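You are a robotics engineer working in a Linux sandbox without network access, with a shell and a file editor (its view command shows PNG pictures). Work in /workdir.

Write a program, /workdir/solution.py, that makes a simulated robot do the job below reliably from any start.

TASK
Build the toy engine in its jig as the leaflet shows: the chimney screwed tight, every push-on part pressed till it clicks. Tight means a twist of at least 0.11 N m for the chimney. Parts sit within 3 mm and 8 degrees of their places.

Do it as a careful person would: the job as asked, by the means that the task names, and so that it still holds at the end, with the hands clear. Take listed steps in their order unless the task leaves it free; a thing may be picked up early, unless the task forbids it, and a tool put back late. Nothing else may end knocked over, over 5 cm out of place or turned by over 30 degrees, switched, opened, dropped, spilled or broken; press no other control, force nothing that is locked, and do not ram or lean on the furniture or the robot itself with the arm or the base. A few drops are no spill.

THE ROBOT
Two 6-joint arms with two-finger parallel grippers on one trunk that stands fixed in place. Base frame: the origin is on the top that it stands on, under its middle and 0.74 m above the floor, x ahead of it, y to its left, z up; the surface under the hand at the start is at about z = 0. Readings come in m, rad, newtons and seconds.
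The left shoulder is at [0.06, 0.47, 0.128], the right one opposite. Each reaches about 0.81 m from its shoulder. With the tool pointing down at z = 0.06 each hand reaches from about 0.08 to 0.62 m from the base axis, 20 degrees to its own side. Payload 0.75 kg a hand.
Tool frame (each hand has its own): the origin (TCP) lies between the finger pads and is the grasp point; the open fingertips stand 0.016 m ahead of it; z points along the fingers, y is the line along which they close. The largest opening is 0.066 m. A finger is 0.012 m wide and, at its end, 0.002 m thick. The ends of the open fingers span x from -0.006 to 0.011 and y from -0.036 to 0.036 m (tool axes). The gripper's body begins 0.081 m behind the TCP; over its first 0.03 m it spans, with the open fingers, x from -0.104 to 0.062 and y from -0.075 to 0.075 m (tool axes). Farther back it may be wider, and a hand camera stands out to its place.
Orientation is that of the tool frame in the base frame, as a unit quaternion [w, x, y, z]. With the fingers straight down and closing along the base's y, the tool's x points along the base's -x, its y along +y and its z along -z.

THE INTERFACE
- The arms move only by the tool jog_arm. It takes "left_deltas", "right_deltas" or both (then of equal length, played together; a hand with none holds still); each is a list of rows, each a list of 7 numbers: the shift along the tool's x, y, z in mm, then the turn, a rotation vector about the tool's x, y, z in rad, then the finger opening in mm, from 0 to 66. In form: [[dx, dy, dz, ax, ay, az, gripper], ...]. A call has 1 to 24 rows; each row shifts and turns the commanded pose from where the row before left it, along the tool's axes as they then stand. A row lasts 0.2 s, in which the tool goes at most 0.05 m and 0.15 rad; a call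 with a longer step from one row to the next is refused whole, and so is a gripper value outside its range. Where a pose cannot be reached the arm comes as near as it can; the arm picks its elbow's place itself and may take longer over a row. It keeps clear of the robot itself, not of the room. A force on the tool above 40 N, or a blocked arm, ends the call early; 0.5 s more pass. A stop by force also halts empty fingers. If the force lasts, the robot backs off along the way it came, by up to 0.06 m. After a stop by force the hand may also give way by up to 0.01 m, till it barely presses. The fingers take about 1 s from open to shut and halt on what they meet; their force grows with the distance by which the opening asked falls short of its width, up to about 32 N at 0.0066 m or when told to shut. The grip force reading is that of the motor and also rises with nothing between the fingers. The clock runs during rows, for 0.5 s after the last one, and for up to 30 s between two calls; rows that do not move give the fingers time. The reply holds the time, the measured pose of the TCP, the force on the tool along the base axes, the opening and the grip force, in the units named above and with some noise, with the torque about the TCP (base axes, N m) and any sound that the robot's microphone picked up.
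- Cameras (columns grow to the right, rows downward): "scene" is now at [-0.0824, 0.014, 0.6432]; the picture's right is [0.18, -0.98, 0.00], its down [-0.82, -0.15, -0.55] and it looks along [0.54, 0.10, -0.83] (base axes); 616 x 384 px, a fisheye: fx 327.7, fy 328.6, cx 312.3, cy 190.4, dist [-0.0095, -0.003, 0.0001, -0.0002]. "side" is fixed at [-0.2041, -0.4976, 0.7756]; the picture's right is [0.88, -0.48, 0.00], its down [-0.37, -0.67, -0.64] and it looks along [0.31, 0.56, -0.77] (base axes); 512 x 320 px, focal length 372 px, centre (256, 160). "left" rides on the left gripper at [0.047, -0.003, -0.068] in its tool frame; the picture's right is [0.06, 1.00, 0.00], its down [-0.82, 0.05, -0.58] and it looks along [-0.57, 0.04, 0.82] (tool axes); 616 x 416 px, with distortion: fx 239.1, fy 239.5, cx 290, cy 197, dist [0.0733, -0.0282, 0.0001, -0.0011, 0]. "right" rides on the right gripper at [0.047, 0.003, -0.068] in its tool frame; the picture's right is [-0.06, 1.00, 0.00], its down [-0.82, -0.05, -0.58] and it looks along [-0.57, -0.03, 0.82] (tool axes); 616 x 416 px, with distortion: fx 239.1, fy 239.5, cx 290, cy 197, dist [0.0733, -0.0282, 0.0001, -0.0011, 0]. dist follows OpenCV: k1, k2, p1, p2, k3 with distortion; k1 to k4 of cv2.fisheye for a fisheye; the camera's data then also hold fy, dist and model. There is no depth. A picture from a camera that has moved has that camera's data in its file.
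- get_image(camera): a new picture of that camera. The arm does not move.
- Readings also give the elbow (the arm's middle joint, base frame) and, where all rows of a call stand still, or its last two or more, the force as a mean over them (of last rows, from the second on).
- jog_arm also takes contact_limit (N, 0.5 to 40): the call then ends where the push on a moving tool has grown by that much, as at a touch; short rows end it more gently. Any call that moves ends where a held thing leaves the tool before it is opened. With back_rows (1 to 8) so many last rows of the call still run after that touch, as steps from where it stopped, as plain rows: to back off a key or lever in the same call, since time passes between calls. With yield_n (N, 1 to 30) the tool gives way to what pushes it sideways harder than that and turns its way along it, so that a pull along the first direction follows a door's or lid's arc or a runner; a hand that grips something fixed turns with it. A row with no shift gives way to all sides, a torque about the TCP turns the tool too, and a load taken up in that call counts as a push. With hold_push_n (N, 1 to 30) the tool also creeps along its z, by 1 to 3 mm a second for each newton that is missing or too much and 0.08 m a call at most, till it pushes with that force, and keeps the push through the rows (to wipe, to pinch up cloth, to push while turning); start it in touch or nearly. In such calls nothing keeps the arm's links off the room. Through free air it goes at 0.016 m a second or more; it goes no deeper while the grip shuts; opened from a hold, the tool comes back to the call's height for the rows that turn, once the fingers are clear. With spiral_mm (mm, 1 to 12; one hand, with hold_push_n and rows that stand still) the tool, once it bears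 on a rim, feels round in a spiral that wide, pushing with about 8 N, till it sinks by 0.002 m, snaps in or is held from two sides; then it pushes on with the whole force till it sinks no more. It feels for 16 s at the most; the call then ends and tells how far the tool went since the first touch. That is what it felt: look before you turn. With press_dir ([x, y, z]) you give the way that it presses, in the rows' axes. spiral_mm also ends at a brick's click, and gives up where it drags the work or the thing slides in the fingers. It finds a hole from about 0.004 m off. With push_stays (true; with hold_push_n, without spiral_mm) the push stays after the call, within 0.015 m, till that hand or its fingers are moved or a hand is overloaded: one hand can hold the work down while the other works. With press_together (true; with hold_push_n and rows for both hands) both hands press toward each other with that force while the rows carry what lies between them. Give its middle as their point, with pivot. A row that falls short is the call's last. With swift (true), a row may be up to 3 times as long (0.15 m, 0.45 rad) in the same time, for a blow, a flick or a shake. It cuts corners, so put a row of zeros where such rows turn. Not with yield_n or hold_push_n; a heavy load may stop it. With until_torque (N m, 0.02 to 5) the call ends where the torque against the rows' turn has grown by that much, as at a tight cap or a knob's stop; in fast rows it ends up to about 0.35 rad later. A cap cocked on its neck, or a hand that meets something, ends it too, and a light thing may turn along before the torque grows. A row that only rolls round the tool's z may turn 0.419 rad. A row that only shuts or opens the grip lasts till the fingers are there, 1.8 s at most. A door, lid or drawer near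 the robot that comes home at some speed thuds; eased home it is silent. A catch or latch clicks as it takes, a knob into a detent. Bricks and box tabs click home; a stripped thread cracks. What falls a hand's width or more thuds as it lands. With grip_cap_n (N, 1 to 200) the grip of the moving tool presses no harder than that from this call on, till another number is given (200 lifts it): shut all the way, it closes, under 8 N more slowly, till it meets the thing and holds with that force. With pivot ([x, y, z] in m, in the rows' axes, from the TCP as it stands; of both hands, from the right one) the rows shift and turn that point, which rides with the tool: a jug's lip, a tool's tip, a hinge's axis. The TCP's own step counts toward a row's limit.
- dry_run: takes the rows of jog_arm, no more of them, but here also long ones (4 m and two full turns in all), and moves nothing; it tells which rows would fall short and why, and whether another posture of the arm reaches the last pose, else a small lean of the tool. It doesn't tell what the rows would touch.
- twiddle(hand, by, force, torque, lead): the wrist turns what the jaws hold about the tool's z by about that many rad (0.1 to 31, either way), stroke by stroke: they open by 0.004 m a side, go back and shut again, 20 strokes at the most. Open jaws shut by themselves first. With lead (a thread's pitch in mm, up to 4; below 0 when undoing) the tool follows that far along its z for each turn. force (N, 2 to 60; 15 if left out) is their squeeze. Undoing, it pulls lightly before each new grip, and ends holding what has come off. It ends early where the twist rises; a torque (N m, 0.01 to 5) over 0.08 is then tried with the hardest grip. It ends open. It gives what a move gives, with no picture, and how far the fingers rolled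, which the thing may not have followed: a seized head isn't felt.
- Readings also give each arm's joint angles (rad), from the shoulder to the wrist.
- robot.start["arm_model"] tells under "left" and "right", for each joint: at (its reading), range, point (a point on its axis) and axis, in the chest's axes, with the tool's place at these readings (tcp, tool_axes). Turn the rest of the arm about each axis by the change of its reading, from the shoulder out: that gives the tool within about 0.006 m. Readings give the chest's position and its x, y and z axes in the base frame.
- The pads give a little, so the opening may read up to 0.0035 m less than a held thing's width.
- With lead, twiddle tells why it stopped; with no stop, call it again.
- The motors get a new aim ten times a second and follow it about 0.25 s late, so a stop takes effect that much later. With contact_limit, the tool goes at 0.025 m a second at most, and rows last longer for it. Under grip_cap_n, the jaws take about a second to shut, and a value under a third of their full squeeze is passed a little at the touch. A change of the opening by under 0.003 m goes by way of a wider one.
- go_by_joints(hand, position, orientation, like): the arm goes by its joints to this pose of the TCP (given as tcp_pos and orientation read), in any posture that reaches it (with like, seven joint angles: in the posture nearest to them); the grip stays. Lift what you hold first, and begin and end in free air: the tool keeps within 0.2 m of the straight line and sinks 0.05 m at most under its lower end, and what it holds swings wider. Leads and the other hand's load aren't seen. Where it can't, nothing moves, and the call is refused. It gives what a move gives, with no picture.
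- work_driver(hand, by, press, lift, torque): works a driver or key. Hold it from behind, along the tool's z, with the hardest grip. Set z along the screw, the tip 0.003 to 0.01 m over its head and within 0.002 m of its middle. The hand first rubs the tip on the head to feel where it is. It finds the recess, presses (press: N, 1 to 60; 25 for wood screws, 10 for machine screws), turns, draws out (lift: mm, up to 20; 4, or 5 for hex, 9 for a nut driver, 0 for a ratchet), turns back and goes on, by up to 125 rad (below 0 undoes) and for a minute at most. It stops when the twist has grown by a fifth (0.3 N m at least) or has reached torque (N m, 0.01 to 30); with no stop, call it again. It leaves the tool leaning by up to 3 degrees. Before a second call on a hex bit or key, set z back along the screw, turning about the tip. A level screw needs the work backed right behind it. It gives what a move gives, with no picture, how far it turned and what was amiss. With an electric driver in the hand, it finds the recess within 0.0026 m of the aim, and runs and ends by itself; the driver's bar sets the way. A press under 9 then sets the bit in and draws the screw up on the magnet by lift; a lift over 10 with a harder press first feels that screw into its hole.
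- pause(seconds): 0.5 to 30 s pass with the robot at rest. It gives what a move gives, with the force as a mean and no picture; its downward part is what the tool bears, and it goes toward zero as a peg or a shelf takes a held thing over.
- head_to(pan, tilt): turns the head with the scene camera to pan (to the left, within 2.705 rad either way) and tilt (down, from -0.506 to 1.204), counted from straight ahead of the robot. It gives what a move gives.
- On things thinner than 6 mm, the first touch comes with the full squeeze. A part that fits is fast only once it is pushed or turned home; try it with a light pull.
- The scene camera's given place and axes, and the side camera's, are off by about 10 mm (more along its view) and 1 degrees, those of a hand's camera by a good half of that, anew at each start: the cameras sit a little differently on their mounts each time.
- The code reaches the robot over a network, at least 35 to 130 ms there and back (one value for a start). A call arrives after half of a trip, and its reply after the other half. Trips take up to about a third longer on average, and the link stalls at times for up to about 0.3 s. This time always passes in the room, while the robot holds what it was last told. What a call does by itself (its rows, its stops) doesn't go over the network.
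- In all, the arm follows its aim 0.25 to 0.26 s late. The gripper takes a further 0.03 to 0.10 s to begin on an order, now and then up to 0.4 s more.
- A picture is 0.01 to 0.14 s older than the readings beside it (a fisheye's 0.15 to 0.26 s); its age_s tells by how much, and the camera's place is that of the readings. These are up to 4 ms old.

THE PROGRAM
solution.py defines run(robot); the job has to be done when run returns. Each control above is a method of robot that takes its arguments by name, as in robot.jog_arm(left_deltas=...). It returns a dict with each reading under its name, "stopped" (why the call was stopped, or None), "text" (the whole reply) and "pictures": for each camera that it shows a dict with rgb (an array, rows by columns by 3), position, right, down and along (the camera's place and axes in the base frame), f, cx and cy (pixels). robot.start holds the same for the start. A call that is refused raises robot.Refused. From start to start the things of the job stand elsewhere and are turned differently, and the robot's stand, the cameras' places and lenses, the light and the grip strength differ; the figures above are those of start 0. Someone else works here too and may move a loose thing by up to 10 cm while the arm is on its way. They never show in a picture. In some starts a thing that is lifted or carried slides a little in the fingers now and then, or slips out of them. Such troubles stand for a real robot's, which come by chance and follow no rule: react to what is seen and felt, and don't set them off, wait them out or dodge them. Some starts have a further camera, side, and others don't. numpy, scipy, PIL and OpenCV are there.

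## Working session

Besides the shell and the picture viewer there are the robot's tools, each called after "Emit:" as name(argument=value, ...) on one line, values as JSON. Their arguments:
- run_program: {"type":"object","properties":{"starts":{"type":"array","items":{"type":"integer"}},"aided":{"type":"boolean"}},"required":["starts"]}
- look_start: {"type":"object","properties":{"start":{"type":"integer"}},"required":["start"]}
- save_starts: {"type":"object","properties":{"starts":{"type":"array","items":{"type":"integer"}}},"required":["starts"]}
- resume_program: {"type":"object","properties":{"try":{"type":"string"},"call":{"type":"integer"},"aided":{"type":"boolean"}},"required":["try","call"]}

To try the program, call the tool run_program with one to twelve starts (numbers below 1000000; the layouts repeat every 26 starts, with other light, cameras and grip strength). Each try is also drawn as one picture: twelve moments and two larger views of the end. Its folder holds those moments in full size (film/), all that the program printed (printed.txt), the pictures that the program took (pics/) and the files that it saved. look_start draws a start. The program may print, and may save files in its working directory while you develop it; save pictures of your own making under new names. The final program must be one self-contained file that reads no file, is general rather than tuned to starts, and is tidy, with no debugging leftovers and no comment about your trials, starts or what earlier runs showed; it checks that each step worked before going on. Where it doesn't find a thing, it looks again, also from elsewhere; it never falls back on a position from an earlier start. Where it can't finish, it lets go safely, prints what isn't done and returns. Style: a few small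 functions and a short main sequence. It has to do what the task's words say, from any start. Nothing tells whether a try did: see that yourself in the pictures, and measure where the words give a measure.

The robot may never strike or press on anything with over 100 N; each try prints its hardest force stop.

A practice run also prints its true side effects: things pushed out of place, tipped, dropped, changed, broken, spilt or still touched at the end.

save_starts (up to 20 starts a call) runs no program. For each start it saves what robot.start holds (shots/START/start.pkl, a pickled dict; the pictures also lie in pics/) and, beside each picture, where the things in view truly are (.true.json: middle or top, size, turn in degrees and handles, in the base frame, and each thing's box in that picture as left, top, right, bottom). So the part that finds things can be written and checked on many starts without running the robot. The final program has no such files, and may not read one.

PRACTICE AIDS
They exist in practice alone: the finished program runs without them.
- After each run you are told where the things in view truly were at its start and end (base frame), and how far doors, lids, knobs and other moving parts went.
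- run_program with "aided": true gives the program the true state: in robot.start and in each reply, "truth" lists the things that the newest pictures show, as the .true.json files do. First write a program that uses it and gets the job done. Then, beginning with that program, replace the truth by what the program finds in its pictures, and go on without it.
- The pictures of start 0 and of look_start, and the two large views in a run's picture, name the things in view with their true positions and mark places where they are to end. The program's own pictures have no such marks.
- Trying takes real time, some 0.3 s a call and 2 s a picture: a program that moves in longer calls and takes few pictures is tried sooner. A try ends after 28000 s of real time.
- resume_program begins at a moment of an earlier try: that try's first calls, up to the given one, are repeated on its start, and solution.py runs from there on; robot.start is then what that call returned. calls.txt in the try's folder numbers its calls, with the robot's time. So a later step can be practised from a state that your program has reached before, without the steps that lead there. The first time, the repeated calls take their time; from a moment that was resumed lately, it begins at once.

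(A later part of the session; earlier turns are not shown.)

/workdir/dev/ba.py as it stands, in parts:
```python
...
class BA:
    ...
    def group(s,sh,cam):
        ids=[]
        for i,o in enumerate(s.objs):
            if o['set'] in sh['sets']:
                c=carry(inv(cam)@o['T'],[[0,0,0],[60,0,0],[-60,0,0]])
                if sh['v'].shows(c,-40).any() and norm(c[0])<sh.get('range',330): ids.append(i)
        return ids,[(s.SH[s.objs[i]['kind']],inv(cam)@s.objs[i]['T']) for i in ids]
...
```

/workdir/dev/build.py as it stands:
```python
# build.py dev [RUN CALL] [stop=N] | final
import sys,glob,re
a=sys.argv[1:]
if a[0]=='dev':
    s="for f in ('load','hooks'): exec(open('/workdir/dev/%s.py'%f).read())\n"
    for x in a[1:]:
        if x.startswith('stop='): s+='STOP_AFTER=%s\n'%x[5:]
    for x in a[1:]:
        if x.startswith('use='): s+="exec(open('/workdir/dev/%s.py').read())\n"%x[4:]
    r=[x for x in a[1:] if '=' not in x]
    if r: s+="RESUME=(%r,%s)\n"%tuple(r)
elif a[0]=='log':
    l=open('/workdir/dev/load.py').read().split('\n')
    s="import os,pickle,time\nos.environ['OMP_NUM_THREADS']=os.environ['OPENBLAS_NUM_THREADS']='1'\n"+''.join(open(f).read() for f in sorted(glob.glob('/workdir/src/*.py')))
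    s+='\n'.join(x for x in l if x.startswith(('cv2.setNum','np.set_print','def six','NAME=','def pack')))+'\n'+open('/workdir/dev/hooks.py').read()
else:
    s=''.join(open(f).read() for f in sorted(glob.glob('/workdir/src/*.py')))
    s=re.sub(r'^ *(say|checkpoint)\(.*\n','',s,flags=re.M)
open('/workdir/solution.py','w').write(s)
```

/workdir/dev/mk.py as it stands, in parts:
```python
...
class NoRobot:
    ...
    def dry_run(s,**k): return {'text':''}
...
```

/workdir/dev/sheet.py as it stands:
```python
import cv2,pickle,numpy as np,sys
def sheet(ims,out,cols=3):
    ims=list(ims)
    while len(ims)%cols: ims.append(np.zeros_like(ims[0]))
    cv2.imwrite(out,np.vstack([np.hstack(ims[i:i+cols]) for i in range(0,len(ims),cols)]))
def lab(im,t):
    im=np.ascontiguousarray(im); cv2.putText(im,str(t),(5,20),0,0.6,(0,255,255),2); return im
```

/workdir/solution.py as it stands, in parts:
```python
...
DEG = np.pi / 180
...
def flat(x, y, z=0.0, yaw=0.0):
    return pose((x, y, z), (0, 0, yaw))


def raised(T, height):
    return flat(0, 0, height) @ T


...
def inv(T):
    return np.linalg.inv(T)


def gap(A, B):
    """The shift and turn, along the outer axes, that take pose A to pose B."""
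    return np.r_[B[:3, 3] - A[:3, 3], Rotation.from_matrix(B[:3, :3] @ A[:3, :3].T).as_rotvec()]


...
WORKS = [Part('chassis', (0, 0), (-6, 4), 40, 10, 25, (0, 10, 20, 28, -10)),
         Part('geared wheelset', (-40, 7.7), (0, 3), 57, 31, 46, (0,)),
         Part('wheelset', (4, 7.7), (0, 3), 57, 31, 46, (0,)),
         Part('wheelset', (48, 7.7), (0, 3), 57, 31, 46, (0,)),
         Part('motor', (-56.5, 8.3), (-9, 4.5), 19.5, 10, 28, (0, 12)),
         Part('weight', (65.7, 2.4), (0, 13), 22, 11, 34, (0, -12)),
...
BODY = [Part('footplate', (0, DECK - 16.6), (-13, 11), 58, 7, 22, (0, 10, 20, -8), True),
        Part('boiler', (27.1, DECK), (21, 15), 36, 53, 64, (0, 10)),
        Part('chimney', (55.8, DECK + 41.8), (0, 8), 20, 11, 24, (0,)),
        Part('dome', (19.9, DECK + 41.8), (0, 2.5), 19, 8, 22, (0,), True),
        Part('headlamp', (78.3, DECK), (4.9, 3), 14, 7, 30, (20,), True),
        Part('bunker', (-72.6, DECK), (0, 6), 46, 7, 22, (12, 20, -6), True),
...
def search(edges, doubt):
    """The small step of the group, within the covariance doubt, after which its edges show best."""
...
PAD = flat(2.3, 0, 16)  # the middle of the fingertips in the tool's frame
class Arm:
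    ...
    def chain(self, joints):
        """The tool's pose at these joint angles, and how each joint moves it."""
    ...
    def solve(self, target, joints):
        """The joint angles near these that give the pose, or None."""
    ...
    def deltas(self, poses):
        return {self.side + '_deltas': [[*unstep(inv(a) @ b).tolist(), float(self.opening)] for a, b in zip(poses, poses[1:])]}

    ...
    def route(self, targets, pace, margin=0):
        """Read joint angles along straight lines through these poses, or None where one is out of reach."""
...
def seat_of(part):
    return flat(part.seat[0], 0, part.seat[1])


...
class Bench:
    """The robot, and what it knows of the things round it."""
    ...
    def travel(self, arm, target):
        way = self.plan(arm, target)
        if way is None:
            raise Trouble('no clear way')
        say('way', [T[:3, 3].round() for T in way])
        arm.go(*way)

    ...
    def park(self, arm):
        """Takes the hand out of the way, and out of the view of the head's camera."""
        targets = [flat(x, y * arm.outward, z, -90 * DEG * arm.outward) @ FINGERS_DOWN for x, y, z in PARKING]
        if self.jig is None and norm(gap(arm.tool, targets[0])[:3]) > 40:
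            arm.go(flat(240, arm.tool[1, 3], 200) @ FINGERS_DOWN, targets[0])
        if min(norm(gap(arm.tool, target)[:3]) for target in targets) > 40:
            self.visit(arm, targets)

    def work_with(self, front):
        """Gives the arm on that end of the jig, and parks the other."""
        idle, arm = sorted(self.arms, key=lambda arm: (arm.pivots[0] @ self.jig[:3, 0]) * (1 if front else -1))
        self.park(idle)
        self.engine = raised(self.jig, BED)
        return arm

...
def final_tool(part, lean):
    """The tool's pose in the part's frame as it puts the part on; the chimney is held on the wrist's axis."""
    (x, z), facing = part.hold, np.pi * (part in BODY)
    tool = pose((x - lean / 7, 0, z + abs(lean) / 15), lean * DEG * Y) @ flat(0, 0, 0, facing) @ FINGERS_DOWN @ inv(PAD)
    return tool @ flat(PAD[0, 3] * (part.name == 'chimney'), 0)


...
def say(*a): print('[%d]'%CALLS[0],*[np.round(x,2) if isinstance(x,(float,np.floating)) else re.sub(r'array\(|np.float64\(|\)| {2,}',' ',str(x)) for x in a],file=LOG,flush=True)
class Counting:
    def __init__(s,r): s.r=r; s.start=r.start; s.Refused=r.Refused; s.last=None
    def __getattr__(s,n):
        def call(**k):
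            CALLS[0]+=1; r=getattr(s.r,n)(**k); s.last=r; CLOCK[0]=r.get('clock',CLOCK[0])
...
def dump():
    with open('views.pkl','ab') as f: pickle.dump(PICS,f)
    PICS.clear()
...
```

```bash
cd /workdir; sed -n '/CHECKPOINT before weight/,$p' runs/051_start198/log.txt | cut -c1-250 | head -120
```

```text
[325] CHECKPOINT before weight real 630 cpu 101 sim 485
[326] grasp 20.66 True 22 [ 0.64 0. 29.93 0. -12. 0. ] [ [ 84., -35., 120.] ,  [ 123., -113., 120.] ,  [ 43., -191., 120.] ,  [ 43., -191., 98.] ]
[329] explain 0.05 [( 0.27 ,  [ 1., 0., 0., 0., 0., 128.]  , ( 0.2 ,  [ 0., -0., 0., -0., -0., -142.]  , ( 0.15 ,  [ 5., 5., 0., 0., 0., 125.]  ]
[329] see weight 0.5 193 [-0.01 -0.06 -0.28 0.01 0. -0.37]
[330] grasp 21.54 True 22 [ 0.64 0. 29.93 0. -12. 0. ] [ [ 45., -191., 101.] ,  [ 55., -87., 99.] ,  [ 67., -203., 98.] ,  [ 67., -203., 98.] ]
[333] explain 0.41 [( 0.45 ,  [ 2., -2., 0., 0., 0., -91.]  , ( 0.37 ,  [ 2., -2., 0., 0., 0., -90.]  , ( 0.2 ,  [ 3., -3., 0., 0., 0., -96.]  ]
[333] see weight 0.57 196 [-0.18 0.09 -0.33 -0.01 0.01 0.65]
[338] see weight 0.43 194 [ 0.15 0.34 -0.06 -0.01 -0. -0.04]
[342] gripped 21.1 [-0.86 0.98 0.59]
[344] held [ 0.51 ,  0.51 ] [ 0.13 -0.21 -0.46 0.01 -0.75 -0. ]
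[345] way [ [ 51., -201., 120.] ,  [ 88., -52., 120.] ,  [124., 96., 120.] ,  [124., 96., 97.] ]
[348] held [ 0.59 ,  0.63 ] [-0.13 0.11 -0.05 0. 1.21 0. ]
[348] engine 0.57 689 [0.12 0.15 0.32] [-0.35 -0.94 0.48 0.17 -0.03 0.03]
[351] held [ 0.56 ,  0.59 ] [-0.06 0.02 0.01 -0. 0.13 -0. ]
[351] engine 0.6 700 [0.12 0.15 0.3 ] [ 0.07 0.05 -0.02 0.23 -0.03 0.07]
[359] held [ 0.6 ,  0.67 ] [ 0.01 0.02 -0.04 0.01 0.05 -0. ]
[359] engine 0.56 700 [0.12 0.12 0.24] [ 0.03 0.04 -0.02 0.09 0.04 -0.04]
[359] hold 2.52
[364] entry [-0.86 1.05 11.63 0.17 0.1 0.46]
[365] down 8.5 [-0.37 1.17 10.84 0.21 -0.06 0.14]
[366] down 6 [-0.28 1.06 8.85 0.21 -0.06 0.15]
[367] push 4 [-0.04 0.53 7.26 0.16 -0.15 -0.01] [0.02, 1.55, 0.93]
[368] push 8 [-1.02 0.5 2.74 0.15 0.17 -0. ] [0.32, 4.16, 3.27]
[369] push 12 [-0.73 0.5 -0.15 0.17 0.17 -0.16] [0.7, 12.73, 8.35]
[371] held [ 0.67 ] [ 0.22 -0.23 0.3 0.04 -0.32 -0.02]
[371] engine 0.53 692 [0.12 0.1 0.22] [-0.23 -0.04 0.26 0.07 0.07 -0.05]
[371] relaxed [ 0.01 0.39 -0.02 0.15 -0.39 -0.2 ]
[377] engine 0.7 700 [0.14 0.15 0.36] [ 0.23 0.23 -0.44 -0.23 -0.05 -0.04]
[377] SEAT weight 0.81 [ 0.11 0.52 -1.12 -0.1 0.4 0.12]
[377] CHECKPOINT before cell real 729 cpu 116 sim 568
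[378] grasp -6.0 False 14.0 [ 8.53 -0. 18.21 0. 30. 0. ] [ [ 84., 94., 120.] ,  [106., -97., 120.] ,  [ 9., -288., 120.] ,  [ 9., -288., 79.] ]
[380] explain 0.39 [( 0.42 ,  [ 0., -0., 0., 0., 0., 1.]  , ( 0.12 ,  [ -13., -1., 0., -0., -0., -180.]  , ( 0.06 ,  [ 6., -1., 0., 0., 0., -3.]  ]
[380] see cell 0.62 120 [-0.01 -0.01 -0.03 0. 0.01 0.07]
[385] see cell 0.66 122 [ 0.12 0.07 0.17 -0. 0. -0.29]
[388] gripped 13.3 [0.72 0.63 0.09]
[390] held [ 0.54 ,  0.54 ] [-0.06 0.02 -0. 0. -0.27 -0. ]
[391] spot 7.29 [ 28.08 -251.08 0.2 -0. 0. 90.93] True
[393] held [ 0.61 ] [ 0.05 0.13 -0.11 0. 0.02 0.02]
[402] grasp 23.0 True 14 [ 3.61 0. 19.52 0. 10. 0. ] [ [ 28., -244., 72.] ,  [ 28., -240., 80.] ,  [ 28., -235., 88.] ,  [ 28., -235., 88.] ]
[404] explain 0.33 [( 0.36 ,  [-1., -1., 0., 0., 0., -0.]  , ( 0.09 ,  [-13., -1., 0., 0., 0., 179.]  , ( 0.03 ,  [18., -1., 0., 0., 0., 0.]  ]
[404] see cell 0.68 122 [-0.03 0. 0.11 -0. -0. -0.01]
[407] see cell 0.69 126 [ 0.09 0.07 0.16 -0. 0.01 -0.03]
[410] gripped 13.4 [ 0.16 -0.48 0.78]
[412] held [ 0.67 ] [-0.03 0.06 0.2 0. -0.01 -0.04]
[413] way [ [ 29., -248., 95.] ,  [ 137., -106., 95.] ,  [125., 37., 95.] ,  [125., 37., 88.] ]
[416] held [ 0.71 ] [-0.02 0.02 0.16 0. 0.22 0.02]
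[416] engine 0.5 402 [0.11 0.11 0.31] [-0.44 -0.3 0.03 0.02 0.01 0.07]
[421] held [ 0.71 ] [ 0.01 0.01 -0.05 0. 0.04 -0.08]
[421] engine 0.46 389 [0.12 0.11 0.24] [ 0.1 0.09 0.04 0.03 -0.01 0.23]
[428] held [ 0.67 ] [ 0.06 0.08 -0.04 -0. 0.02 0.03]
[428] engine 0.48 433 [0.12 0.1 0.23] [ 0.09 0.27 -0.14 0.07 -0. 0.12]
[428] hold 4.62
[430] ease 2 [-0.17 -0.54 -4.34] [ 5.21 2.26 7.37 -2.6 -3.86 3.21] [1.87 5.99 4.33 1.09 1.25 1.77] [ 1.51 0.74 1.01 0.01 1.59 -0.1 ]
[433] entry [-0.09 -0.14 10.59 -0.07 0.18 -0.08]
[434] down 10.5 [ 0.72 -0.14 10.39 -0.06 -0.15 -0.08]
[435] down 8 [ 0.96 -0.11 7.88 0.13 -0.29 0.33]
[436] down 1 [ 1.57 -0.28 3.39 -0.01 -0.63 0.44]
[437] push 4 [ 1.63 -0.27 3.29 -0.02 -0.8 0.36] [0.34, 4.5, 6.67]
[438]  >> jog_arm ['heard: snap']
[438] push 8 [ 1.83 -0.08 0.79 -0.02 -0.8 0.37] [0.38, 9.4, 10.25]
[444] CHECKPOINT before footplate real 839 cpu 131 sim 668
[447] grasp 24.92 True 58 [-12.55 0. 28.16 31.26 0. 177.27] [ [289., 444., 141.] ,  [265., 306., 117.] ,  [241., 169., 94.] ,  [241., 169., 94.] ]
[449] explain 0.48 [( 0.52 ,  [1., 0., 0., 0., 0., 0.]  , ( 0.23 ,  [42., 1., 0., 0., 0., 0.]  , ( 0.19 ,  [-44., 0., 0., 0., 0., 0.]  ]
[449] see footplate 0.77 519 [ 0.24 0.02 0.44 -0.06 -0.01 0. ]
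[452] see footplate 0.75 484 [-0.35 -0.02 -0.07 -0.03 -0.22 0.04]
[457] gripped 57.0 [ 0.22 -0.73 0.55]
[459] held [ 0.76 ] [-0.31 -0.72 0.13 0.13 -0.09 -0.42]
[460] way [ [240., 145., 120.] ,  [183., 82., 120.] ,  [125., 18., 120.] ,  [125., 18., 96.] ]
[463] held [ 0.76 ] [ 0.12 0.05 0.09 0.09 -0.01 0. ]
[463] engine 0.44 163 [0.64 0.42 0.95] [-0.08 -0.37 0.78 -0.03 0.01 0.04]
[465] held [ 0.75 ] [-0.09 -0.08 -0.12 0.07 0.1 -0.05]
[465] engine 0.0 0 [0.86 0.9 0.74] [ 0. 0. -0. 0. 0. -0.]
[470] held [ 0.76 ] [-0.04 0. -0.01 0.06 -0. 0. ]
[470] engine 0.0 0 [0.76 0.8 0.65] [ 0. -0. 0. 0. -0. -0.]
[470] hold 5.86
[472] entry [-0.32 0.13 6.91 0.16 0.13 -0.09]
[473] down 4.5 [-0.07 0.06 6.54 0.07 0.05 -0.07]
[474] down 2 [ 0.03 0.06 6.14 0.07 0.05 -0.07]
[475] push 4 [ 1.32 -1.5 4.87 -0.23 -0.28 0.24] [-0.03, -1.27, 2.1]
[476] push 8 [ 2.99 -1.6 4.86 -0.22 -0.76 0.25] [0.06, 0.23, 5.93]
[478] held [ 0.76 ] [-0.18 0.01 -0.08 0.04 0.56 0.02]
[478] engine 0.0 0 [1.28 1.31 1.23] [ 0. -0. 0. -0. -0. -0.]
[478] relaxed [ 3.22 -1.58 5.34 -0.17 -0.37 0.35]
[484] held [ 0.77 ] [-0.02 -0.01 -0.03 0.03 0.05 -0.02]
[484] engine 0.0 0 [0.76 0.8 0.65] [-0. -0. 0. 0. 0. 0.]
[484] hold 5.84
[486] entry [-0.55 0.05 7.96 0.04 0.09 -0.13]
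[487] down 4.5 [-1.25 -0.17 5.86 0.09 0.09 0.2 ]
[488] down 2 [-1.25 -0.26 5.36 0.09 0.09 0.19]
[489] push 4 [ 0.83 -0.55 3.42 0.1 -0.57 0.2 ] [-0.31, 0.76, 2.0]
[490] push 8 [ 0.83 -0.55 3.22 0.1 -0.57 0.2 ] [-0.29, 1.46, 1.94]
[491] push 12 [ 0.82 -0.53 3.11 0.11 -0.56 0.28] [-0.16, 1.44, 1.66]
[492] push 16 [ 0.77 -0.58 3.05 0.03 -0.65 0.38] [-0.29, 1.15, 1.45]
[493] push 20 [ 0.77 -0.58 2.96 0.03 -0.65 0.38] [0.06, 0.66, 1.42]
[495] held [ 0.76 ] [ 0.01 -0.01 0.05 0.01 -0.16 0. ]
[495] engine 0.0 0 [1.29 1.31 1.22] [ 0. 0. -0. 0. -0. 0.]
[495] relaxed [-15.42 -1.12 18. -0.04 3.25 0.63]
[498] ease 2 [ 1.58 -3.91 10.74] [ -4.28 -32.56 -28.66 18.13 -31.9 -20.65] [2.4 5.5 3. 1. 1.25 1.25] [ 1.54 0.2 1.84 0. 0.68 -0.01]
[498] TROUBLE footplate something is in the way [ 84.78 14.37 87.12 113.9 117.08 -20.37] 57.0
[500] held [ 0.76 ] [ 0.1 0.03 0.04 0.04 -0.04 0.02]
[501] spot -16.41 [-40.51 277.88 0.18 -0. 0. 65.93] True
[503] held [ 0.75 ] [-0.08 0.06 0.08 -0.05 -0.12 0.03]
[512] grasp 17.77 True 58 [-12.55 0. 28.16 31.26 0. 177.27] [ [-49., 271., 82.] ,  [-43., 280., 88.] ,  [-36., 288., 94.] ,  [-36., 288., 94.] ]
[514] explain 0.4 [( 0.43 ,  [-2., -2., 0., 0., 0., -1.]  , ( 0.25 ,  [39., -2., 0., 0., 0., -1.]  , ( 0.18 ,  [80., -2., 0., 0., 0., -0.]  ]
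[514] see footplate 0.78 501 [-0.07 -0.01 -0.15 -0.09 0.12 0.01]
[519] see footplate 0.76 487 [ 0.26 -0.37 0.25 -0.19 0.03 -0.13]
[524] gripped 57.1 [ 0.17 -1.15 -0.65]
[526] held [ 0.7 ] [-1.19 -0.41 -0.52 0.12 -0.47 0.39]
[527] way [ [-47., 271., 120.] ,  [ 99., 145., 120.] ,  [126., 19., 120.] ,  [126., 19., 96.] ]
[530] held [ 0.75 ] [-0.02 0.02 -0.11 0.09 -0.01 0.05]
[530] engine 0.57 18 [1.03 0.82 1.62] [-0.32 -0.14 0.15 -0. 0.01 0.01]
[534] held [ 0.75 ] [-0.06 -0.11 -0.16 0.08 0.11 -0.05]
[534] engine 0.0 0 [0.87 0.9 0.75] [ 0. -0. 0. -0. 0. -0.]
[540] held [ 0.76 ] [-0.03 0. -0.01 0.09 0.01 0.01]
[540] engine 0.0 0 [0.75 0.8 0.65] [ 0. 0. 0. 0. -0. -0.]
[540] hold 5.9
[541] entry [ 0.32 -0.27 7.17 -0. -0.15 -0.04]
[542] down 4.5 [ 0.32 -0.07 6.37 -0. -0.15 -0.04]
[543] down 2 [ 0.82 -0.16 5.87 -0. -0.15 -0.04]
[544] push 4 [ 3.67 0.05 4.34 0.17 -1.13 -0.07] [0.04, 0.56, 1.02]
```

View /workdir/runs/051_start198/film.png

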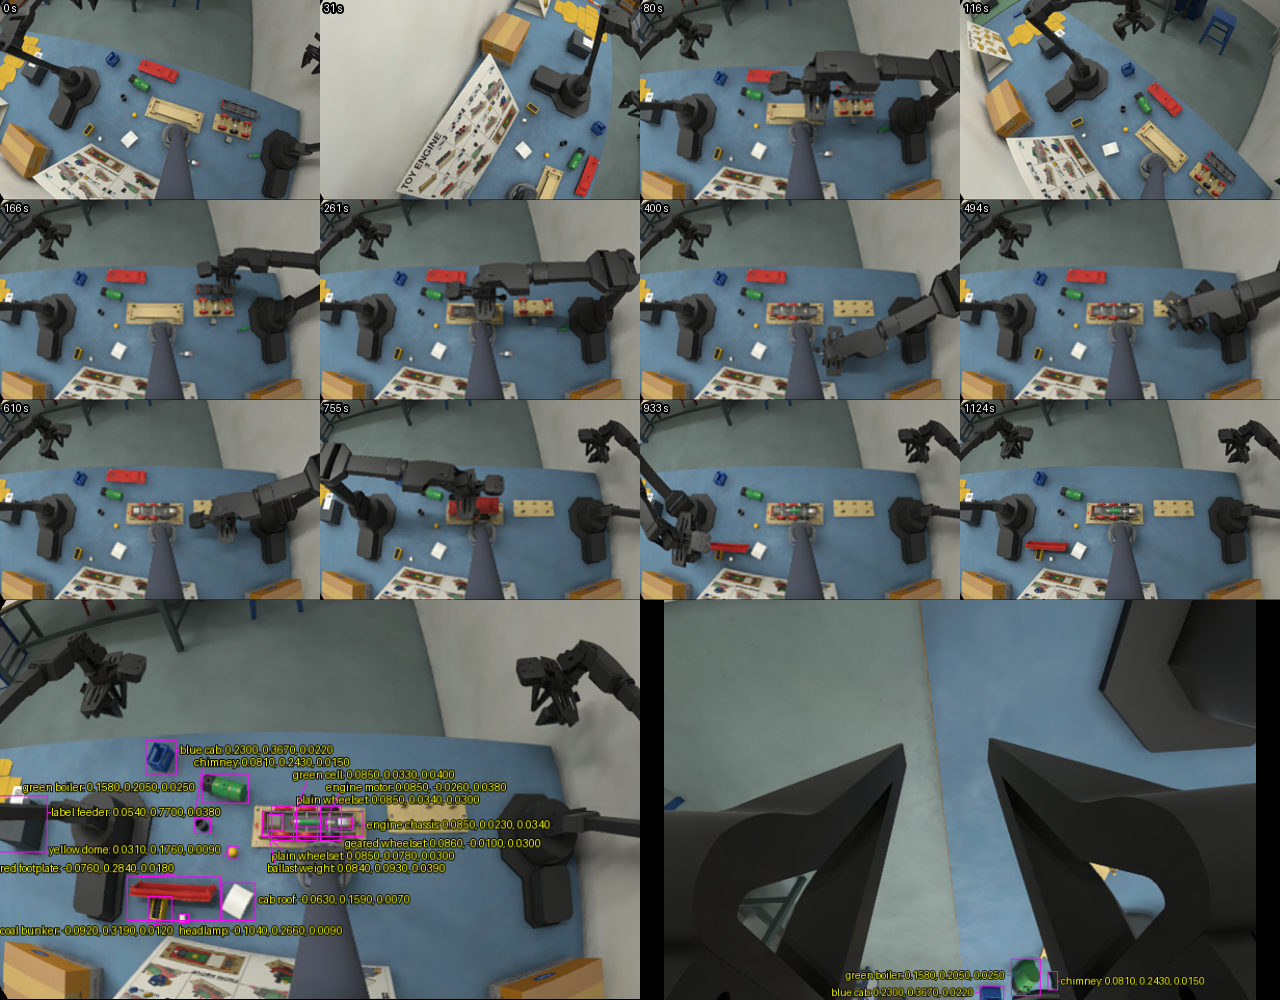

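```bash
cd /workdir && sed -n '/\[544\]/,$p' runs/051_start198/log.txt | cut -c1-230 | head -50; cat dev/exp.py | head -30; cat dev/load.py; grep -h ">> dry_run" runs/0[45]*/log.txt | cut -c1-220 | grep -i "body" | head -5
```

```text
[544] push 4 [ 3.67 0.05 4.34 0.17 -1.13 -0.07] [0.04, 0.56, 1.02]
[545] push 8 [ 5.1 -0.04 3.8 0.07 -1.54 -0.14] [0.32, -1.58, 3.64]
[546] push 12 [ 7.56 0. 3.84 0.25 -2.19 -0.09] [-0.36, 3.15, 5.41]
[547] push 16 [10.41 -0.33 1.97 0.24 -3.02 -0.25] [-0.58, -0.5, 5.99]
[548] push 20 [10.6 -0.43 1.93 0.24 -3.18 -0.25] [-0.22, -1.25, 7.8]
[550] held [ 0.78 ] [-0.95 0.11 -0.76 0.12 3.71 -0.07]
[550] engine 0.0 0 [1.28 1.31 1.23] [ 0. -0. -0. -0. 0. -0.]
[550] relaxed [ 7.24 -1.5 2.62 0.4 1.34 -0.07]
[553] ease 2 [ 1.43 -0.91 6.56] [ -7.57 -66.8 -33.37 7.69 -39.64 -10.31] [1.15 6.61 3.4 1. 3.2 1.92] [ 1.53 0.23 1.8 0.01 0.76 -0.03]
[554] ease 3 [ 1.44 -1.01 4.85] [ -9.48 -72.12 -35.02 7.97 -38.86 -12.79] [1.47 7.5 3.68 1.05 3.33 1.51] [ 1.53 0.24 1.8 0.01 0.75 -0.04]
[557] held [ 0.16 ,  0.73 ] [ 5.23 -0.52 3.2 -0.17 -6.3 -0.29]
[557] engine 0.0 0 [0.77 0.8 0.65] [ 0. -0. -0. 0. -0. 0.]
[557] hold 6.31
[559] ease 2 [ 1.91 2.44 -4.12] [-21.05 -42.48 -65.72 6.07 20.2 -14.5 ] [1. 6.34 3.23 1. 2.68 1.25] [ 1.53 0.22 1.89 0.03 0.6 -0.05]
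[562] entry [ 0.75 -1.86 5.68 -0.16 -0.23 0.11]
[563]  >> jog_arm ["left hand out of reach, approached as far as the arm can: row 1 (row 1: the arm would meet the robot's body; short by 0.009 m and 0.017 rad "]
[564] TROUBLE footplate out of reach [100.16 8.53 100.93 118.15 118.78 -16.96] 57.2
[566] held [ 0.7 ] [ 4.5 -0.26 2.34 -0.14 -2.08 -0.1 ]
[567] spot -18.94 [-10.51 278.36 0.18 -0. 0. 90.93] True
[568]  >> jog_arm ['stopped in row 14 (left hand : the force on the tool passed its limit at 46 N (the readings are from after the stop ; the commanded pose is now the measured one']
[568] TROUBLE footplate stopped in row 14 (left hand : the force on the tool passed its limit at 46 N (the readings are from after the stop ; the commanded pose is now the measured one [-11.83 264.83 102.62 112.06 113.39 -24.09] 3
[570] held [ 0.72 ] [ 0.45 1.94 6.02 0.04 -5.9 0.18]
[571]  >> dry_run ["left hand would fall short: row 5 (row 5: the arm would meet the robot's body; short by 0.017 m and 0.0 rad; another posture of the arm reaches the last pose "]
[572]  >> dry_run ["left hand would fall short: row 5 (row 5: the arm would meet the robot's body; short by 0.017 m and 0.0 rad; another posture of the arm reaches the last pose "]
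[573]  >> dry_run ["left hand would fall short: row 5 (row 5: the arm would meet the robot's body; short by 0.017 m and 0.0 rad; another posture of the arm reaches the last pose "]
[574]  >> dry_run ["left hand would fall short: row 5 (row 5: the arm would meet the robot's body; short by 0.017 m and 0.0 rad; another posture of the arm reaches the last pose "]
[575]  >> dry_run ["left hand would fall short: row 5 (row 5: the arm would meet the robot's body; short by 0.017 m and 0.0 rad; another posture of the arm reaches the last pose "]
[576]  >> dry_run ["left hand would fall short: row 5 (row 5: the arm would meet the robot's body; short by 0.017 m and 0.0 rad; another posture of the arm reaches the last pose "]
[576] spot -17.26 [-10.51 278.36 0.18 -0. 0. 115.93] False
[577] spot -19.7 [-40.51 277.88 0.18 -0. 0. 90.93] True
[579] held [ 0.0 ,  0.02 ] [ 0.16 1.64 -0.12 -0.17 0.3 0.33]
[588] grasp 25.0 True 58 [-12.55 0. 28.16 31.26 0. 177.27] [ [-38., 266., 74.] ,  [-41., 266., 84.] ,  [-41., 289., 94.] ,  [-41., 289., 94.] ]
[590] explain 0.01 [( 0.17 ,  [ 22., 36., 0., -0., -0., -179.]  , ( 0.14 ,  [ -16., 38., 0., -0., -0., -179.]  , ( 0.08 ,  [ -83., 28., 0., -0., -0., -179.]  ]
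[590] see footplate 0.41 382 [ 0.13 -4.08 0.09 -0.01 -0.01 -0.08]
[596] explain 0.14 [( 0.36 ,  [ 22., 27., 33., -0., 153., -95.]  , ( 0.31 ,  [ 23., 25., 31., -0., 153., -93.]  , ( 0.31 ,  [ 22., 25., 33., 117., 0., 0.]  ]
[596] FOUND footplate 0.36 [-53.48 278.76 33.27 -86.72 -90.63 56.01]
[597]  >> dry_run ["left hand would fall short: row 13, 14, 16 (row 13: the arm would meet the robot's body; short by 0.015 m and 0.0 rad; no clear posture reaches the last pose from here; i"]
[598]  >> dry_run ["left hand would fall short: row 13, 14, 16 (row 13: the arm would meet the robot's body; short by 0.015 m and 0.0 rad; no clear posture reaches the last pose from here; i"]
[599]  >> dry_run ["left hand would fall short: row 13, 14, 16 (row 13: the arm would meet the robot's body; short by 0.015 m and 0.0 rad; no clear posture reaches the last pose from here; i"]
[600]  >> dry_run ["left hand would fall short: row 13, 14, 16 (row 13: the arm would meet the robot's body; short by 0.015 m and 0.0 rad; no clear posture reaches the last pose from here; i"]
[601]  >> dry_run ["left hand would fall short: row 13, 14, 16 (row 13: the arm would meet the robot's body; short by 0.015 m and 0.0 rad; no clear posture reaches the last pose from here; i"]
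[602]  >> dry_run ["left hand would fall short: row 13, 14, 16 (row 13: the arm would meet the robot's body; short by 0.015 m and 0.0 rad; no clear posture reaches the last pose from here; i"]
[602] grasp -35.63 False 11.0 [ 3.77 -5.2 19.19 89.44 11.77 11.77] None
[603] grasp -35.64 False 11.0 [ -0.67 -6.39 19.19 -15.7 119.27 -119.27] [ [-16., 347., 159.] ,  [-60., 320., 140.] ,  [-104., 294., 120.] ,  [-104., 294., 91.] ]
[605] see footplate 0.54 435 [-1.46 -3.56 1.17 -6.32 0.2 -1.71]
[606]  >> jog_arm ['stopped in row 4 (left hand : the force on the tool passed its limit at 40 N (the readings are from after the stop ; the commanded pose is now the measured one']
[606] TROUBLE footplate stopped in row 4 (left hand : the force on the tool passed its limit at 40 N (the readings are from after the stop ; the commanded pose is now the measured one [-100.83 288.23 81.39 106.28 103.12 15.1 ] 22.
[617] explain 0.37 [( 0.4 ,  [ 1., 3., 1., 6., -0., 2.]  , ( 0.34 ,  [ 0., 4., 3., 6., -0., 2.]  , ( 0.32 ,  [ 1., 3., 1., 0., 10., -178.]  ]
[617] FOUND footplate 0.4 [-55.44 278.73 33.27 -86.83 -90.48 55.92]
[618]  >> dry_run ["left hand would fall short: row 13, 14, 16 (row 13: the arm would meet the robot's body; short by 0.013 m and 0.0 rad; no clear posture reaches the last pose from here; i"]
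# practice harness: chassis, footplate, bunker, cab, roof; then loosens the cab by over-pressing and mends it
def F(arm): return np.array(arm.reply.get(arm.side+'_mean force') or arm.reply[arm.side+'_wrist_force'])
def heights(bench,arm,tag):
    v=arm.look()
    tr={t['name']:t for t in (PICT[0]['things'] if isinstance(PICT[0],dict) else PICT[0])}
    say('TRUE',tag,[(n,tr[n]['foot_top_z'],tr[n].get('tilt')) for n in('blue cab','cab roof','red footplate') if n in tr],bench.loose_joints())
def _run(robot):
    bench=Bench(robot); get_ready(bench)
    if not RESUME:
        for part in (ALL[0],ALL[7],ALL[12],ALL[13],ALL[14]):
            bench.todo.remove(part); bench.todo.insert(0,part); checkpoint(bench); put_on(bench,part); bench.built+=alone(part.name,seat_of(part)); bench.todo.remove(part); mend(bench)
        checkpoint(bench)
    part=ALL[14]; arm=bench.arms[1]; heights(bench,arm,'built')
    top = raised(bench.engine @ seat_of(part) @ final_tool(part, 0), SHAPES[part.name].corners[:, 2].max() - part.hold[1])
    arm.grip(0); arm.go(raised(top,20),pace=8); arm.ease(raised(top,4),(1,1,1)); arm.go(top,pace=3,free=False)
    for f in range(8,30,3):
        if bench.loose_joints()<1: arm.push(f); say('over',f,F(arm))
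    arm.relax(); arm.go(raised(top,40),pace=6,free=False); arm.grip(66); heights(bench,arm,'popped')
    mend(bench); heights(bench,bench.arms[0],'mended')
    for arm in bench.arms: clear_away(bench,arm)
# loads the sources as one namespace
import sys,pickle,json,os,glob,time
os.environ["OMP_NUM_THREADS"]="1";os.environ["OPENBLAS_NUM_THREADS"]="1"
sys.path[:0]=['/workdir/dev']
def say(*a): pass
for _f in sorted(glob.glob('/workdir/src/*.py')): exec(compile(open(_f).read(),_f,'exec'))
cv2.setNumThreads(1)
np.set_printoptions(precision=2,suppress=True,linewidth=200)
from sheet import sheet,lab
TRUE={'engine chassis':'chassis','geared wheelset':'geared wheelset','plain wheelset':'wheelset','engine motor':'motor','ballast weight':'weight','green boiler':'boiler','green cell':'cell','red footplate':'footplate','chimney':'chimney','yellow dome':'dome','headlamp':'headlamp','blue cab':'cab','cab roof':'roof','coal bunker':'bunker','engine leaflet':'leaflet'}
def truth_poses(tr):
    out={}
    for t in (tr['things'] if isinstance(tr,dict) else tr):
        n=TRUE.get(t['name'])
        if n:
            c=np.array(t['centre'])*1000; T=flat(c[0],c[1],c[2] if 'wheel' in n else c[2]-t['size'][2]*500,t['yaw']*DEG)
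            out[n]=T@flat(6.5,0) if n=='chassis' else T
    return out
def overlay(view,edges_list,s=2,crop=None,gamma=1):
    im=(255*(view.rgb.clip(0,255)/255)**gamma).astype(np.uint8)[:,:,::-1]
    im=cv2.resize(im,None,fx=s,fy=s,interpolation=cv2.INTER_CUBIC)
    for e in edges_list:
        if len(e.points)==0: continue
        off,cl=e.match(1.0)
        for p,o,c in zip(e.pixels,off,cl):
            col=(0,255,0) if abs(o)<.8 and c>.3 else (255,0,255)
            q=((p+.5)*s-.5).round().astype(int); cv2.rectangle(im,tuple(q),tuple(q+(s>2.5)),col,-1)
    if crop is not None: x0,x1,y0,y1=(np.array(crop)*s).astype(int); im=im[y0:y1,x0:x1]
    return im
def six(T): u=unstep(T); return np.r_[u[:3],u[3:]/DEG].round(2)
class Fake:
    def __init__(s,start): s.start=start
    def get_image(s,camera): return {'pictures':{camera:s.pic}}
def replay(arm,e):
    arm.note(e['read']); arm.robot.pic=e['pic']; return arm.look()
NAME={id(v):k for k,v in SHAPES.items()}
def pack(g): return [(NAME.get(id(s),'?'),T) for s,T in g]
def unpack(g): return [(SHAPES[n],T) for n,T in g]
def views(run):
    V=[]; f=open(glob.glob('/workdir/runs/%s*/views.pkl'%run)[0],'rb')
    while f.peek(1): V+=pickle.load(f)
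    for v in V: v['pic']['rgb']=cv2.imdecode(v['pic']['rgb'],1)
    return V
def view_of(r):
    v=View(r['pic']); v.pose=r.get('pose',v.pose); v.fingers=unpack(r.get('fingers',[])); return v
def wrap(angle): return (angle + np.pi) % (2 * np.pi) - np.pi
[179]  >> dry_run ["right hand would fall short: row 10 (row 10: the arm would meet the robot's body; short by 0.006 m and 0.0 rad; another posture of the arm reaches the last pose "]
[180]  >> dry_run ["right hand would fall short: row 10 (row 10: the arm would meet the robot's body; short by 0.006 m and 0.0 rad; another posture of the arm reaches the last pose "]
[181]  >> dry_run ["right hand would fall short: row 10 (row 10: the arm would meet the robot's body; short by 0.006 m and 0.0 rad; another posture of the arm reaches the last pose "]
[182]  >> dry_run ["right hand would fall short: row 10 (row 10: the arm would meet the robot's body; short by 0.005 m and 0.0 rad; another posture of the arm reaches the last pose "]
[183]  >> dry_run ["right hand would fall short: row 9 (row 9: the arm would meet the robot's body; short by 0.007 m and 0.0 rad; another posture of the arm reaches the last pose "]
```

```bash
cd /workdir && cp dev/exp.py dev/exp_roof.py && cat > dev/exp.py <<'E'
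# practice harness: which tool poses near the post does the robot allow?
def lowest(arm,T,opening):
    arm.opening=opening
    way=arm.route([raised(T,90)],120)
    if way is None: return 'noik'
    down=[]; j=way[-1]+arm.offsets
    for h in range(60,-21,-5):
        j=arm.solve(raised(T,h),j)
        if j is None: break
        down.append(j-arm.offsets)
    poses=[arm.command,*[arm.chain(j)[0] for j in way+down]]
    if len(poses)>25: return 'long'
    t=arm.robot.r.dry_run(**arm.deltas(poses))['text']
    m=re.search(r'would fall short: row (\d+).*?\(row \d+: (.*?);(.*?)m',t)
    if not m: return 'ok' if len(down)==17 else 'ik%d'%len(down)
    return '%d%s'%(60-5*(int(m.group(1))-1-len(way)),'' if 'body' in m.group(2) else '*'+m.group(2)[:12])
def _run(robot):
    bench=Bench(robot); arm=bench.work_with(True)
    bench.travel(arm,raised(bench.engine@final_tool(BODY[0],0),150)@flat(0,30))
    say('offsets',arm.offsets/DEG,'read-true',gap(arm.tool,arm.chain(arm.joints)[0])[:3])
    for part in BODY:
        for dx in ((0,15,30,45) if part.name=='footplate' else (0,)):
            for opening in (part.width,min(part.width+11,66)):
                say(part.name,'dx',dx,'open',opening,{lean:lowest(arm,bench.engine@seat_of(part)@flat(dx,0)@final_tool(part,lean),opening) for lean in (-30,-20,-10,0,10,20,30,40)})
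    for part in (BODY[0],BODY[6],BODY[7]):
        for yaw in (90,-90):
            for opening in (0,41,52):
                say(part.name,'yaw',yaw,'open',opening,{lean:lowest(arm,bench.engine@seat_of(part)@flat(0,0,0,yaw*DEG)@final_tool(part,lean),opening) for lean in (-20,-10,0,10,20)})
        say(part.name,'shut',{lean:lowest(arm,bench.engine@seat_of(part)@final_tool(part,lean),0) for lean in (-30,-20,-10,0,10,20,30,40)})
    bench.park(arm)
    arm=bench.work_with(False)
    bench.travel(arm,raised(bench.engine@final_tool(WORKS[0],0),150)@flat(0,-30))
    say('RIGHT offsets',arm.offsets/DEG,'read-true',gap(arm.tool,arm.chain(arm.joints)[0])[:3])
    for part in [*WORKS,BODY[0],*BODY[5:]]:
        for opening in (part.width,min(part.width+11,66)):
            say(part.name,'open',opening,{lean:lowest(arm,bench.engine@seat_of(part)@final_tool(part,lean)@(PAD@flat(0,0,0,np.pi*(part in BODY))@inv(PAD)),opening) for lean in (-30,-20,-10,0,10,20,30,40)})
    dump()
E
python dev/build.py dev 051_start198 444 use=exp; cat solution.py; grep -E "large|elbow" runs/051_start198/log.txt | cut -c1-150
```

```text
for f in ('load','hooks'): exec(open('/workdir/dev/%s.py'%f).read())
exec(open('/workdir/dev/exp.py').read())
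RESUME=('051_start198',444)
[4] large 0.37 [ 84.75 29.64 0. -0. -0. -91.05]
[6] elbow room 325.0
[6] elbow room 25.0
[8] large 0.09 [-382.86 -182.49 0. 0. 0. 2.81]
[8] large 0.05 [-244.9 306.21 0. 0. 0. 83.31]
[8] large 0.05 [-271. -179.91 0. 0. 0. 3.16]
[8] large 0.03 [-182.73 244.37 0. 0. 0. 179.4 ]
[10] large 0.09 [-253.98 49.78 0. 0. 0. 59.66]
[10] large 0.02 [-231.4 237.21 0. 0. 0. -38.08]
[10] large 0.01 [-372.18 -67.42 0. -0. -0. -125.24]
[10] large 0.0 [-476.1 -175.82 0. -0. -0. -134.71]
[12] large 0.2 [407.97 440.84 0. 0. 0. 88.85]
[12] large 0.09 [-357.86 59.3 0. 0. 0. 143.39]
[12] large 0.04 [-282.3 -29.29 0. 0. 0. 139.24]
[12] large 0.02 [-184.42 -104.96 0. 0. 0. 138.28]
[14] large 0.05 [402.4 563.15 0. 0. 0. 91.35]
[14] large 0.05 [406.59 431.83 0. 0. 0. 89.68]
[14] large 0.01 [-90.17 15.87 0. 0. 0. 160.5 ]
[14] large 0.0 [ 392.78 -311.11 0. -0. -0. -91.25]
[16] large 0.01 [-159.75 -222.77 0. 0. 0. -69.05]
[16] large 0.0 [-235.16 96.18 0. -0. -0. -103.83]
[16] large 0.0 [-189.48 -76.74 0. 0. 0. -68.98]
[16] large 0.0 [-105. -419.2 0. 0. 0. -70.25]
[18] large 0.29 [ 391.45 -337.49 0. 0. 0. 88.56]
[18] large 0.01 [-390.67 -153.82 0. -0. -0. -144.8 ]
[18] large 0.01 [-310.4 -55.15 0. -0. -0. -130.72]
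[18] large 0.0 [-209.78 -1.7 0. -0. -0. -96.84]
[20] large 0.33 [ 105.38 -211.3 0. 0. 0. 89.27]
[74] elbow room 325.0
[74] elbow room 35.0
[76] large 0.08 [-378.02 -195.81 0. 0. 0. 4.16]
[76] large 0.03 [-189.36 236.5 0. -0. -0. -177.19]
[76] large 0.03 [-262.32 -188.56 0. -0. -0. -172.56]
[76] large 0.0 [-338.38 391.56 0. -0. -0. -96.14]
[78] large 0.11 [-256.5 42.49 0. 0. 0. 60.65]
[78] large 0.02 [-238.64 228.73 0. 0. 0. -36.27]
[78] large 0.01 [-338.17 -47.61 0. -0. -0. -133.84]
[78] large 0.0 [-180.03 121.44 0. -0. -0. -101.59]
[80] large 0.17 [391.8 468.74 0. 0. 0. 90.96]
[80] large 0.09 [-360.54 45.18 0. 0. 0. 146.36]
[80] large 0.03 [-276.89 -41.02 0. 0. 0. 143.38]
[80] large 0.0 [-428.1 116.87 0. 0. 0. 135.17]
[82] large 0.07 [367.8 702.87 0. 0. 0. 88.06]
[82] large 0.05 [392.74 419.08 0. 0. 0. 91.25]
[82] large 0.03 [-64.37 0.62 0. 0. 0. 150.76]
[82] large 0.0 [389.1 530.68 0. 0. 0. 79.89]
[84] large 0.17 [-233.53 74.71 0. 0. 0. 86.29]
[84] large 0.01 [-159.47 -231.6 0. 0. 0. -68.25]
[84] large 0.0 [-151.08 115.66 0. -0. -0. -125.17]
[84] large 0.0 [-193.99 -80.39 0. 0. 0. -70.53]
[86] large 0.3 [ 401.34 -389.82 0. 0. 0. 90.12]
[86] large 0.01 [-347.11 -148.86 0. -0. -0. -130.02]
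[86] large 0.0 [-206.03 22.94 0. -0. -0. -95.51]
[86] large 0.0 [ 402.32 -289.31 0. 0. 0. -89.83]
[88] large 0.32 [ 111.58 -210.16 0. 0. 0. -89.04]
```

Emit:
resume_program(try="051_start198", call=444)

```text
start 198: the program ran to its end; ended at 726 s after 405 calls; force stops 0; side effects: none; picture: runs/052_start198/film.png
truly, at the start (base frame, m): engine chassis middle [0.189, -0.23, 0.012], turned 90.0 degrees; geared wheelset middle [0.11, -0.21, 0.026], turned 90.0 degrees; plain wheelset middle [0.11, -0.262, 0.026], turned 90.0 degrees; plain wheelset middle [0.11, -0.158, 0.026], turned 90.0 degrees; engine motor middle [-0.067, -0.086, 0.008], turned 87.0 degrees; ballast weight middle [0.052, -0.198, 0.011], turned 82.0 degrees; green boiler middle [0.158, 0.205, 0.025], turned 75.0 degrees; green cell middle [0.019, -0.328, 0.007], turned 106.0 degrees; red footplate middle [0.243, 0.156, 0.035], turned 86.0 degrees; chimney middle [0.081, 0.243, 0.015], turned 100.0 degrees; yellow dome middle [0.031, 0.176, 0.009], turned 66.0 degrees; headlamp middle [-0.104, 0.266, 0.009], turned 97.0 degrees; blue cab middle [0.23, 0.367, 0.022], turned 77.0 degrees; cab roof middle [-0.063, 0.159, 0.007], turned 65.0 degrees; coal bunker middle [-0.092, 0.324, 0.012], turned 74.0 degrees; label feeder middle [0.054, 0.77, 0.038], turned 90.0 degrees
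truly, at the end (base frame, m): engine chassis middle [0.085, 0.024, 0.034], turned 90.0 degrees; geared wheelset middle [0.086, -0.009, 0.03], turned 90.0 degrees; plain wheelset middle [0.084, 0.035, 0.03], turned 90.0 degrees; plain wheelset middle [0.085, 0.079, 0.03], turned 90.0 degrees; engine motor middle [0.086, -0.026, 0.038], turned 90.0 degrees; ballast weight middle [0.085, 0.096, 0.036], turned 0.0 degrees; green boiler middle [0.158, 0.205, 0.025], turned 75.0 degrees; green cell middle [0.085, 0.034, 0.04], turned 91.0 degrees; red footplate middle [0.243, 0.156, 0.035], turned 86.0 degrees; chimney middle [0.081, 0.243, 0.015], turned 100.0 degrees; yellow dome middle [0.031, 0.176, 0.009], turned 66.0 degrees; headlamp middle [-0.104, 0.266, 0.009], turned 97.0 degrees; blue cab middle [0.23, 0.367, 0.022], turned 77.0 degrees; cab roof middle [-0.063, 0.159, 0.007], turned 65.0 degrees; coal bunker middle [-0.092, 0.324, 0.012], turned 74.0 degrees; engine leaflet middle [-0.252, 0.098, 0.133], turned 84.0 degrees
```

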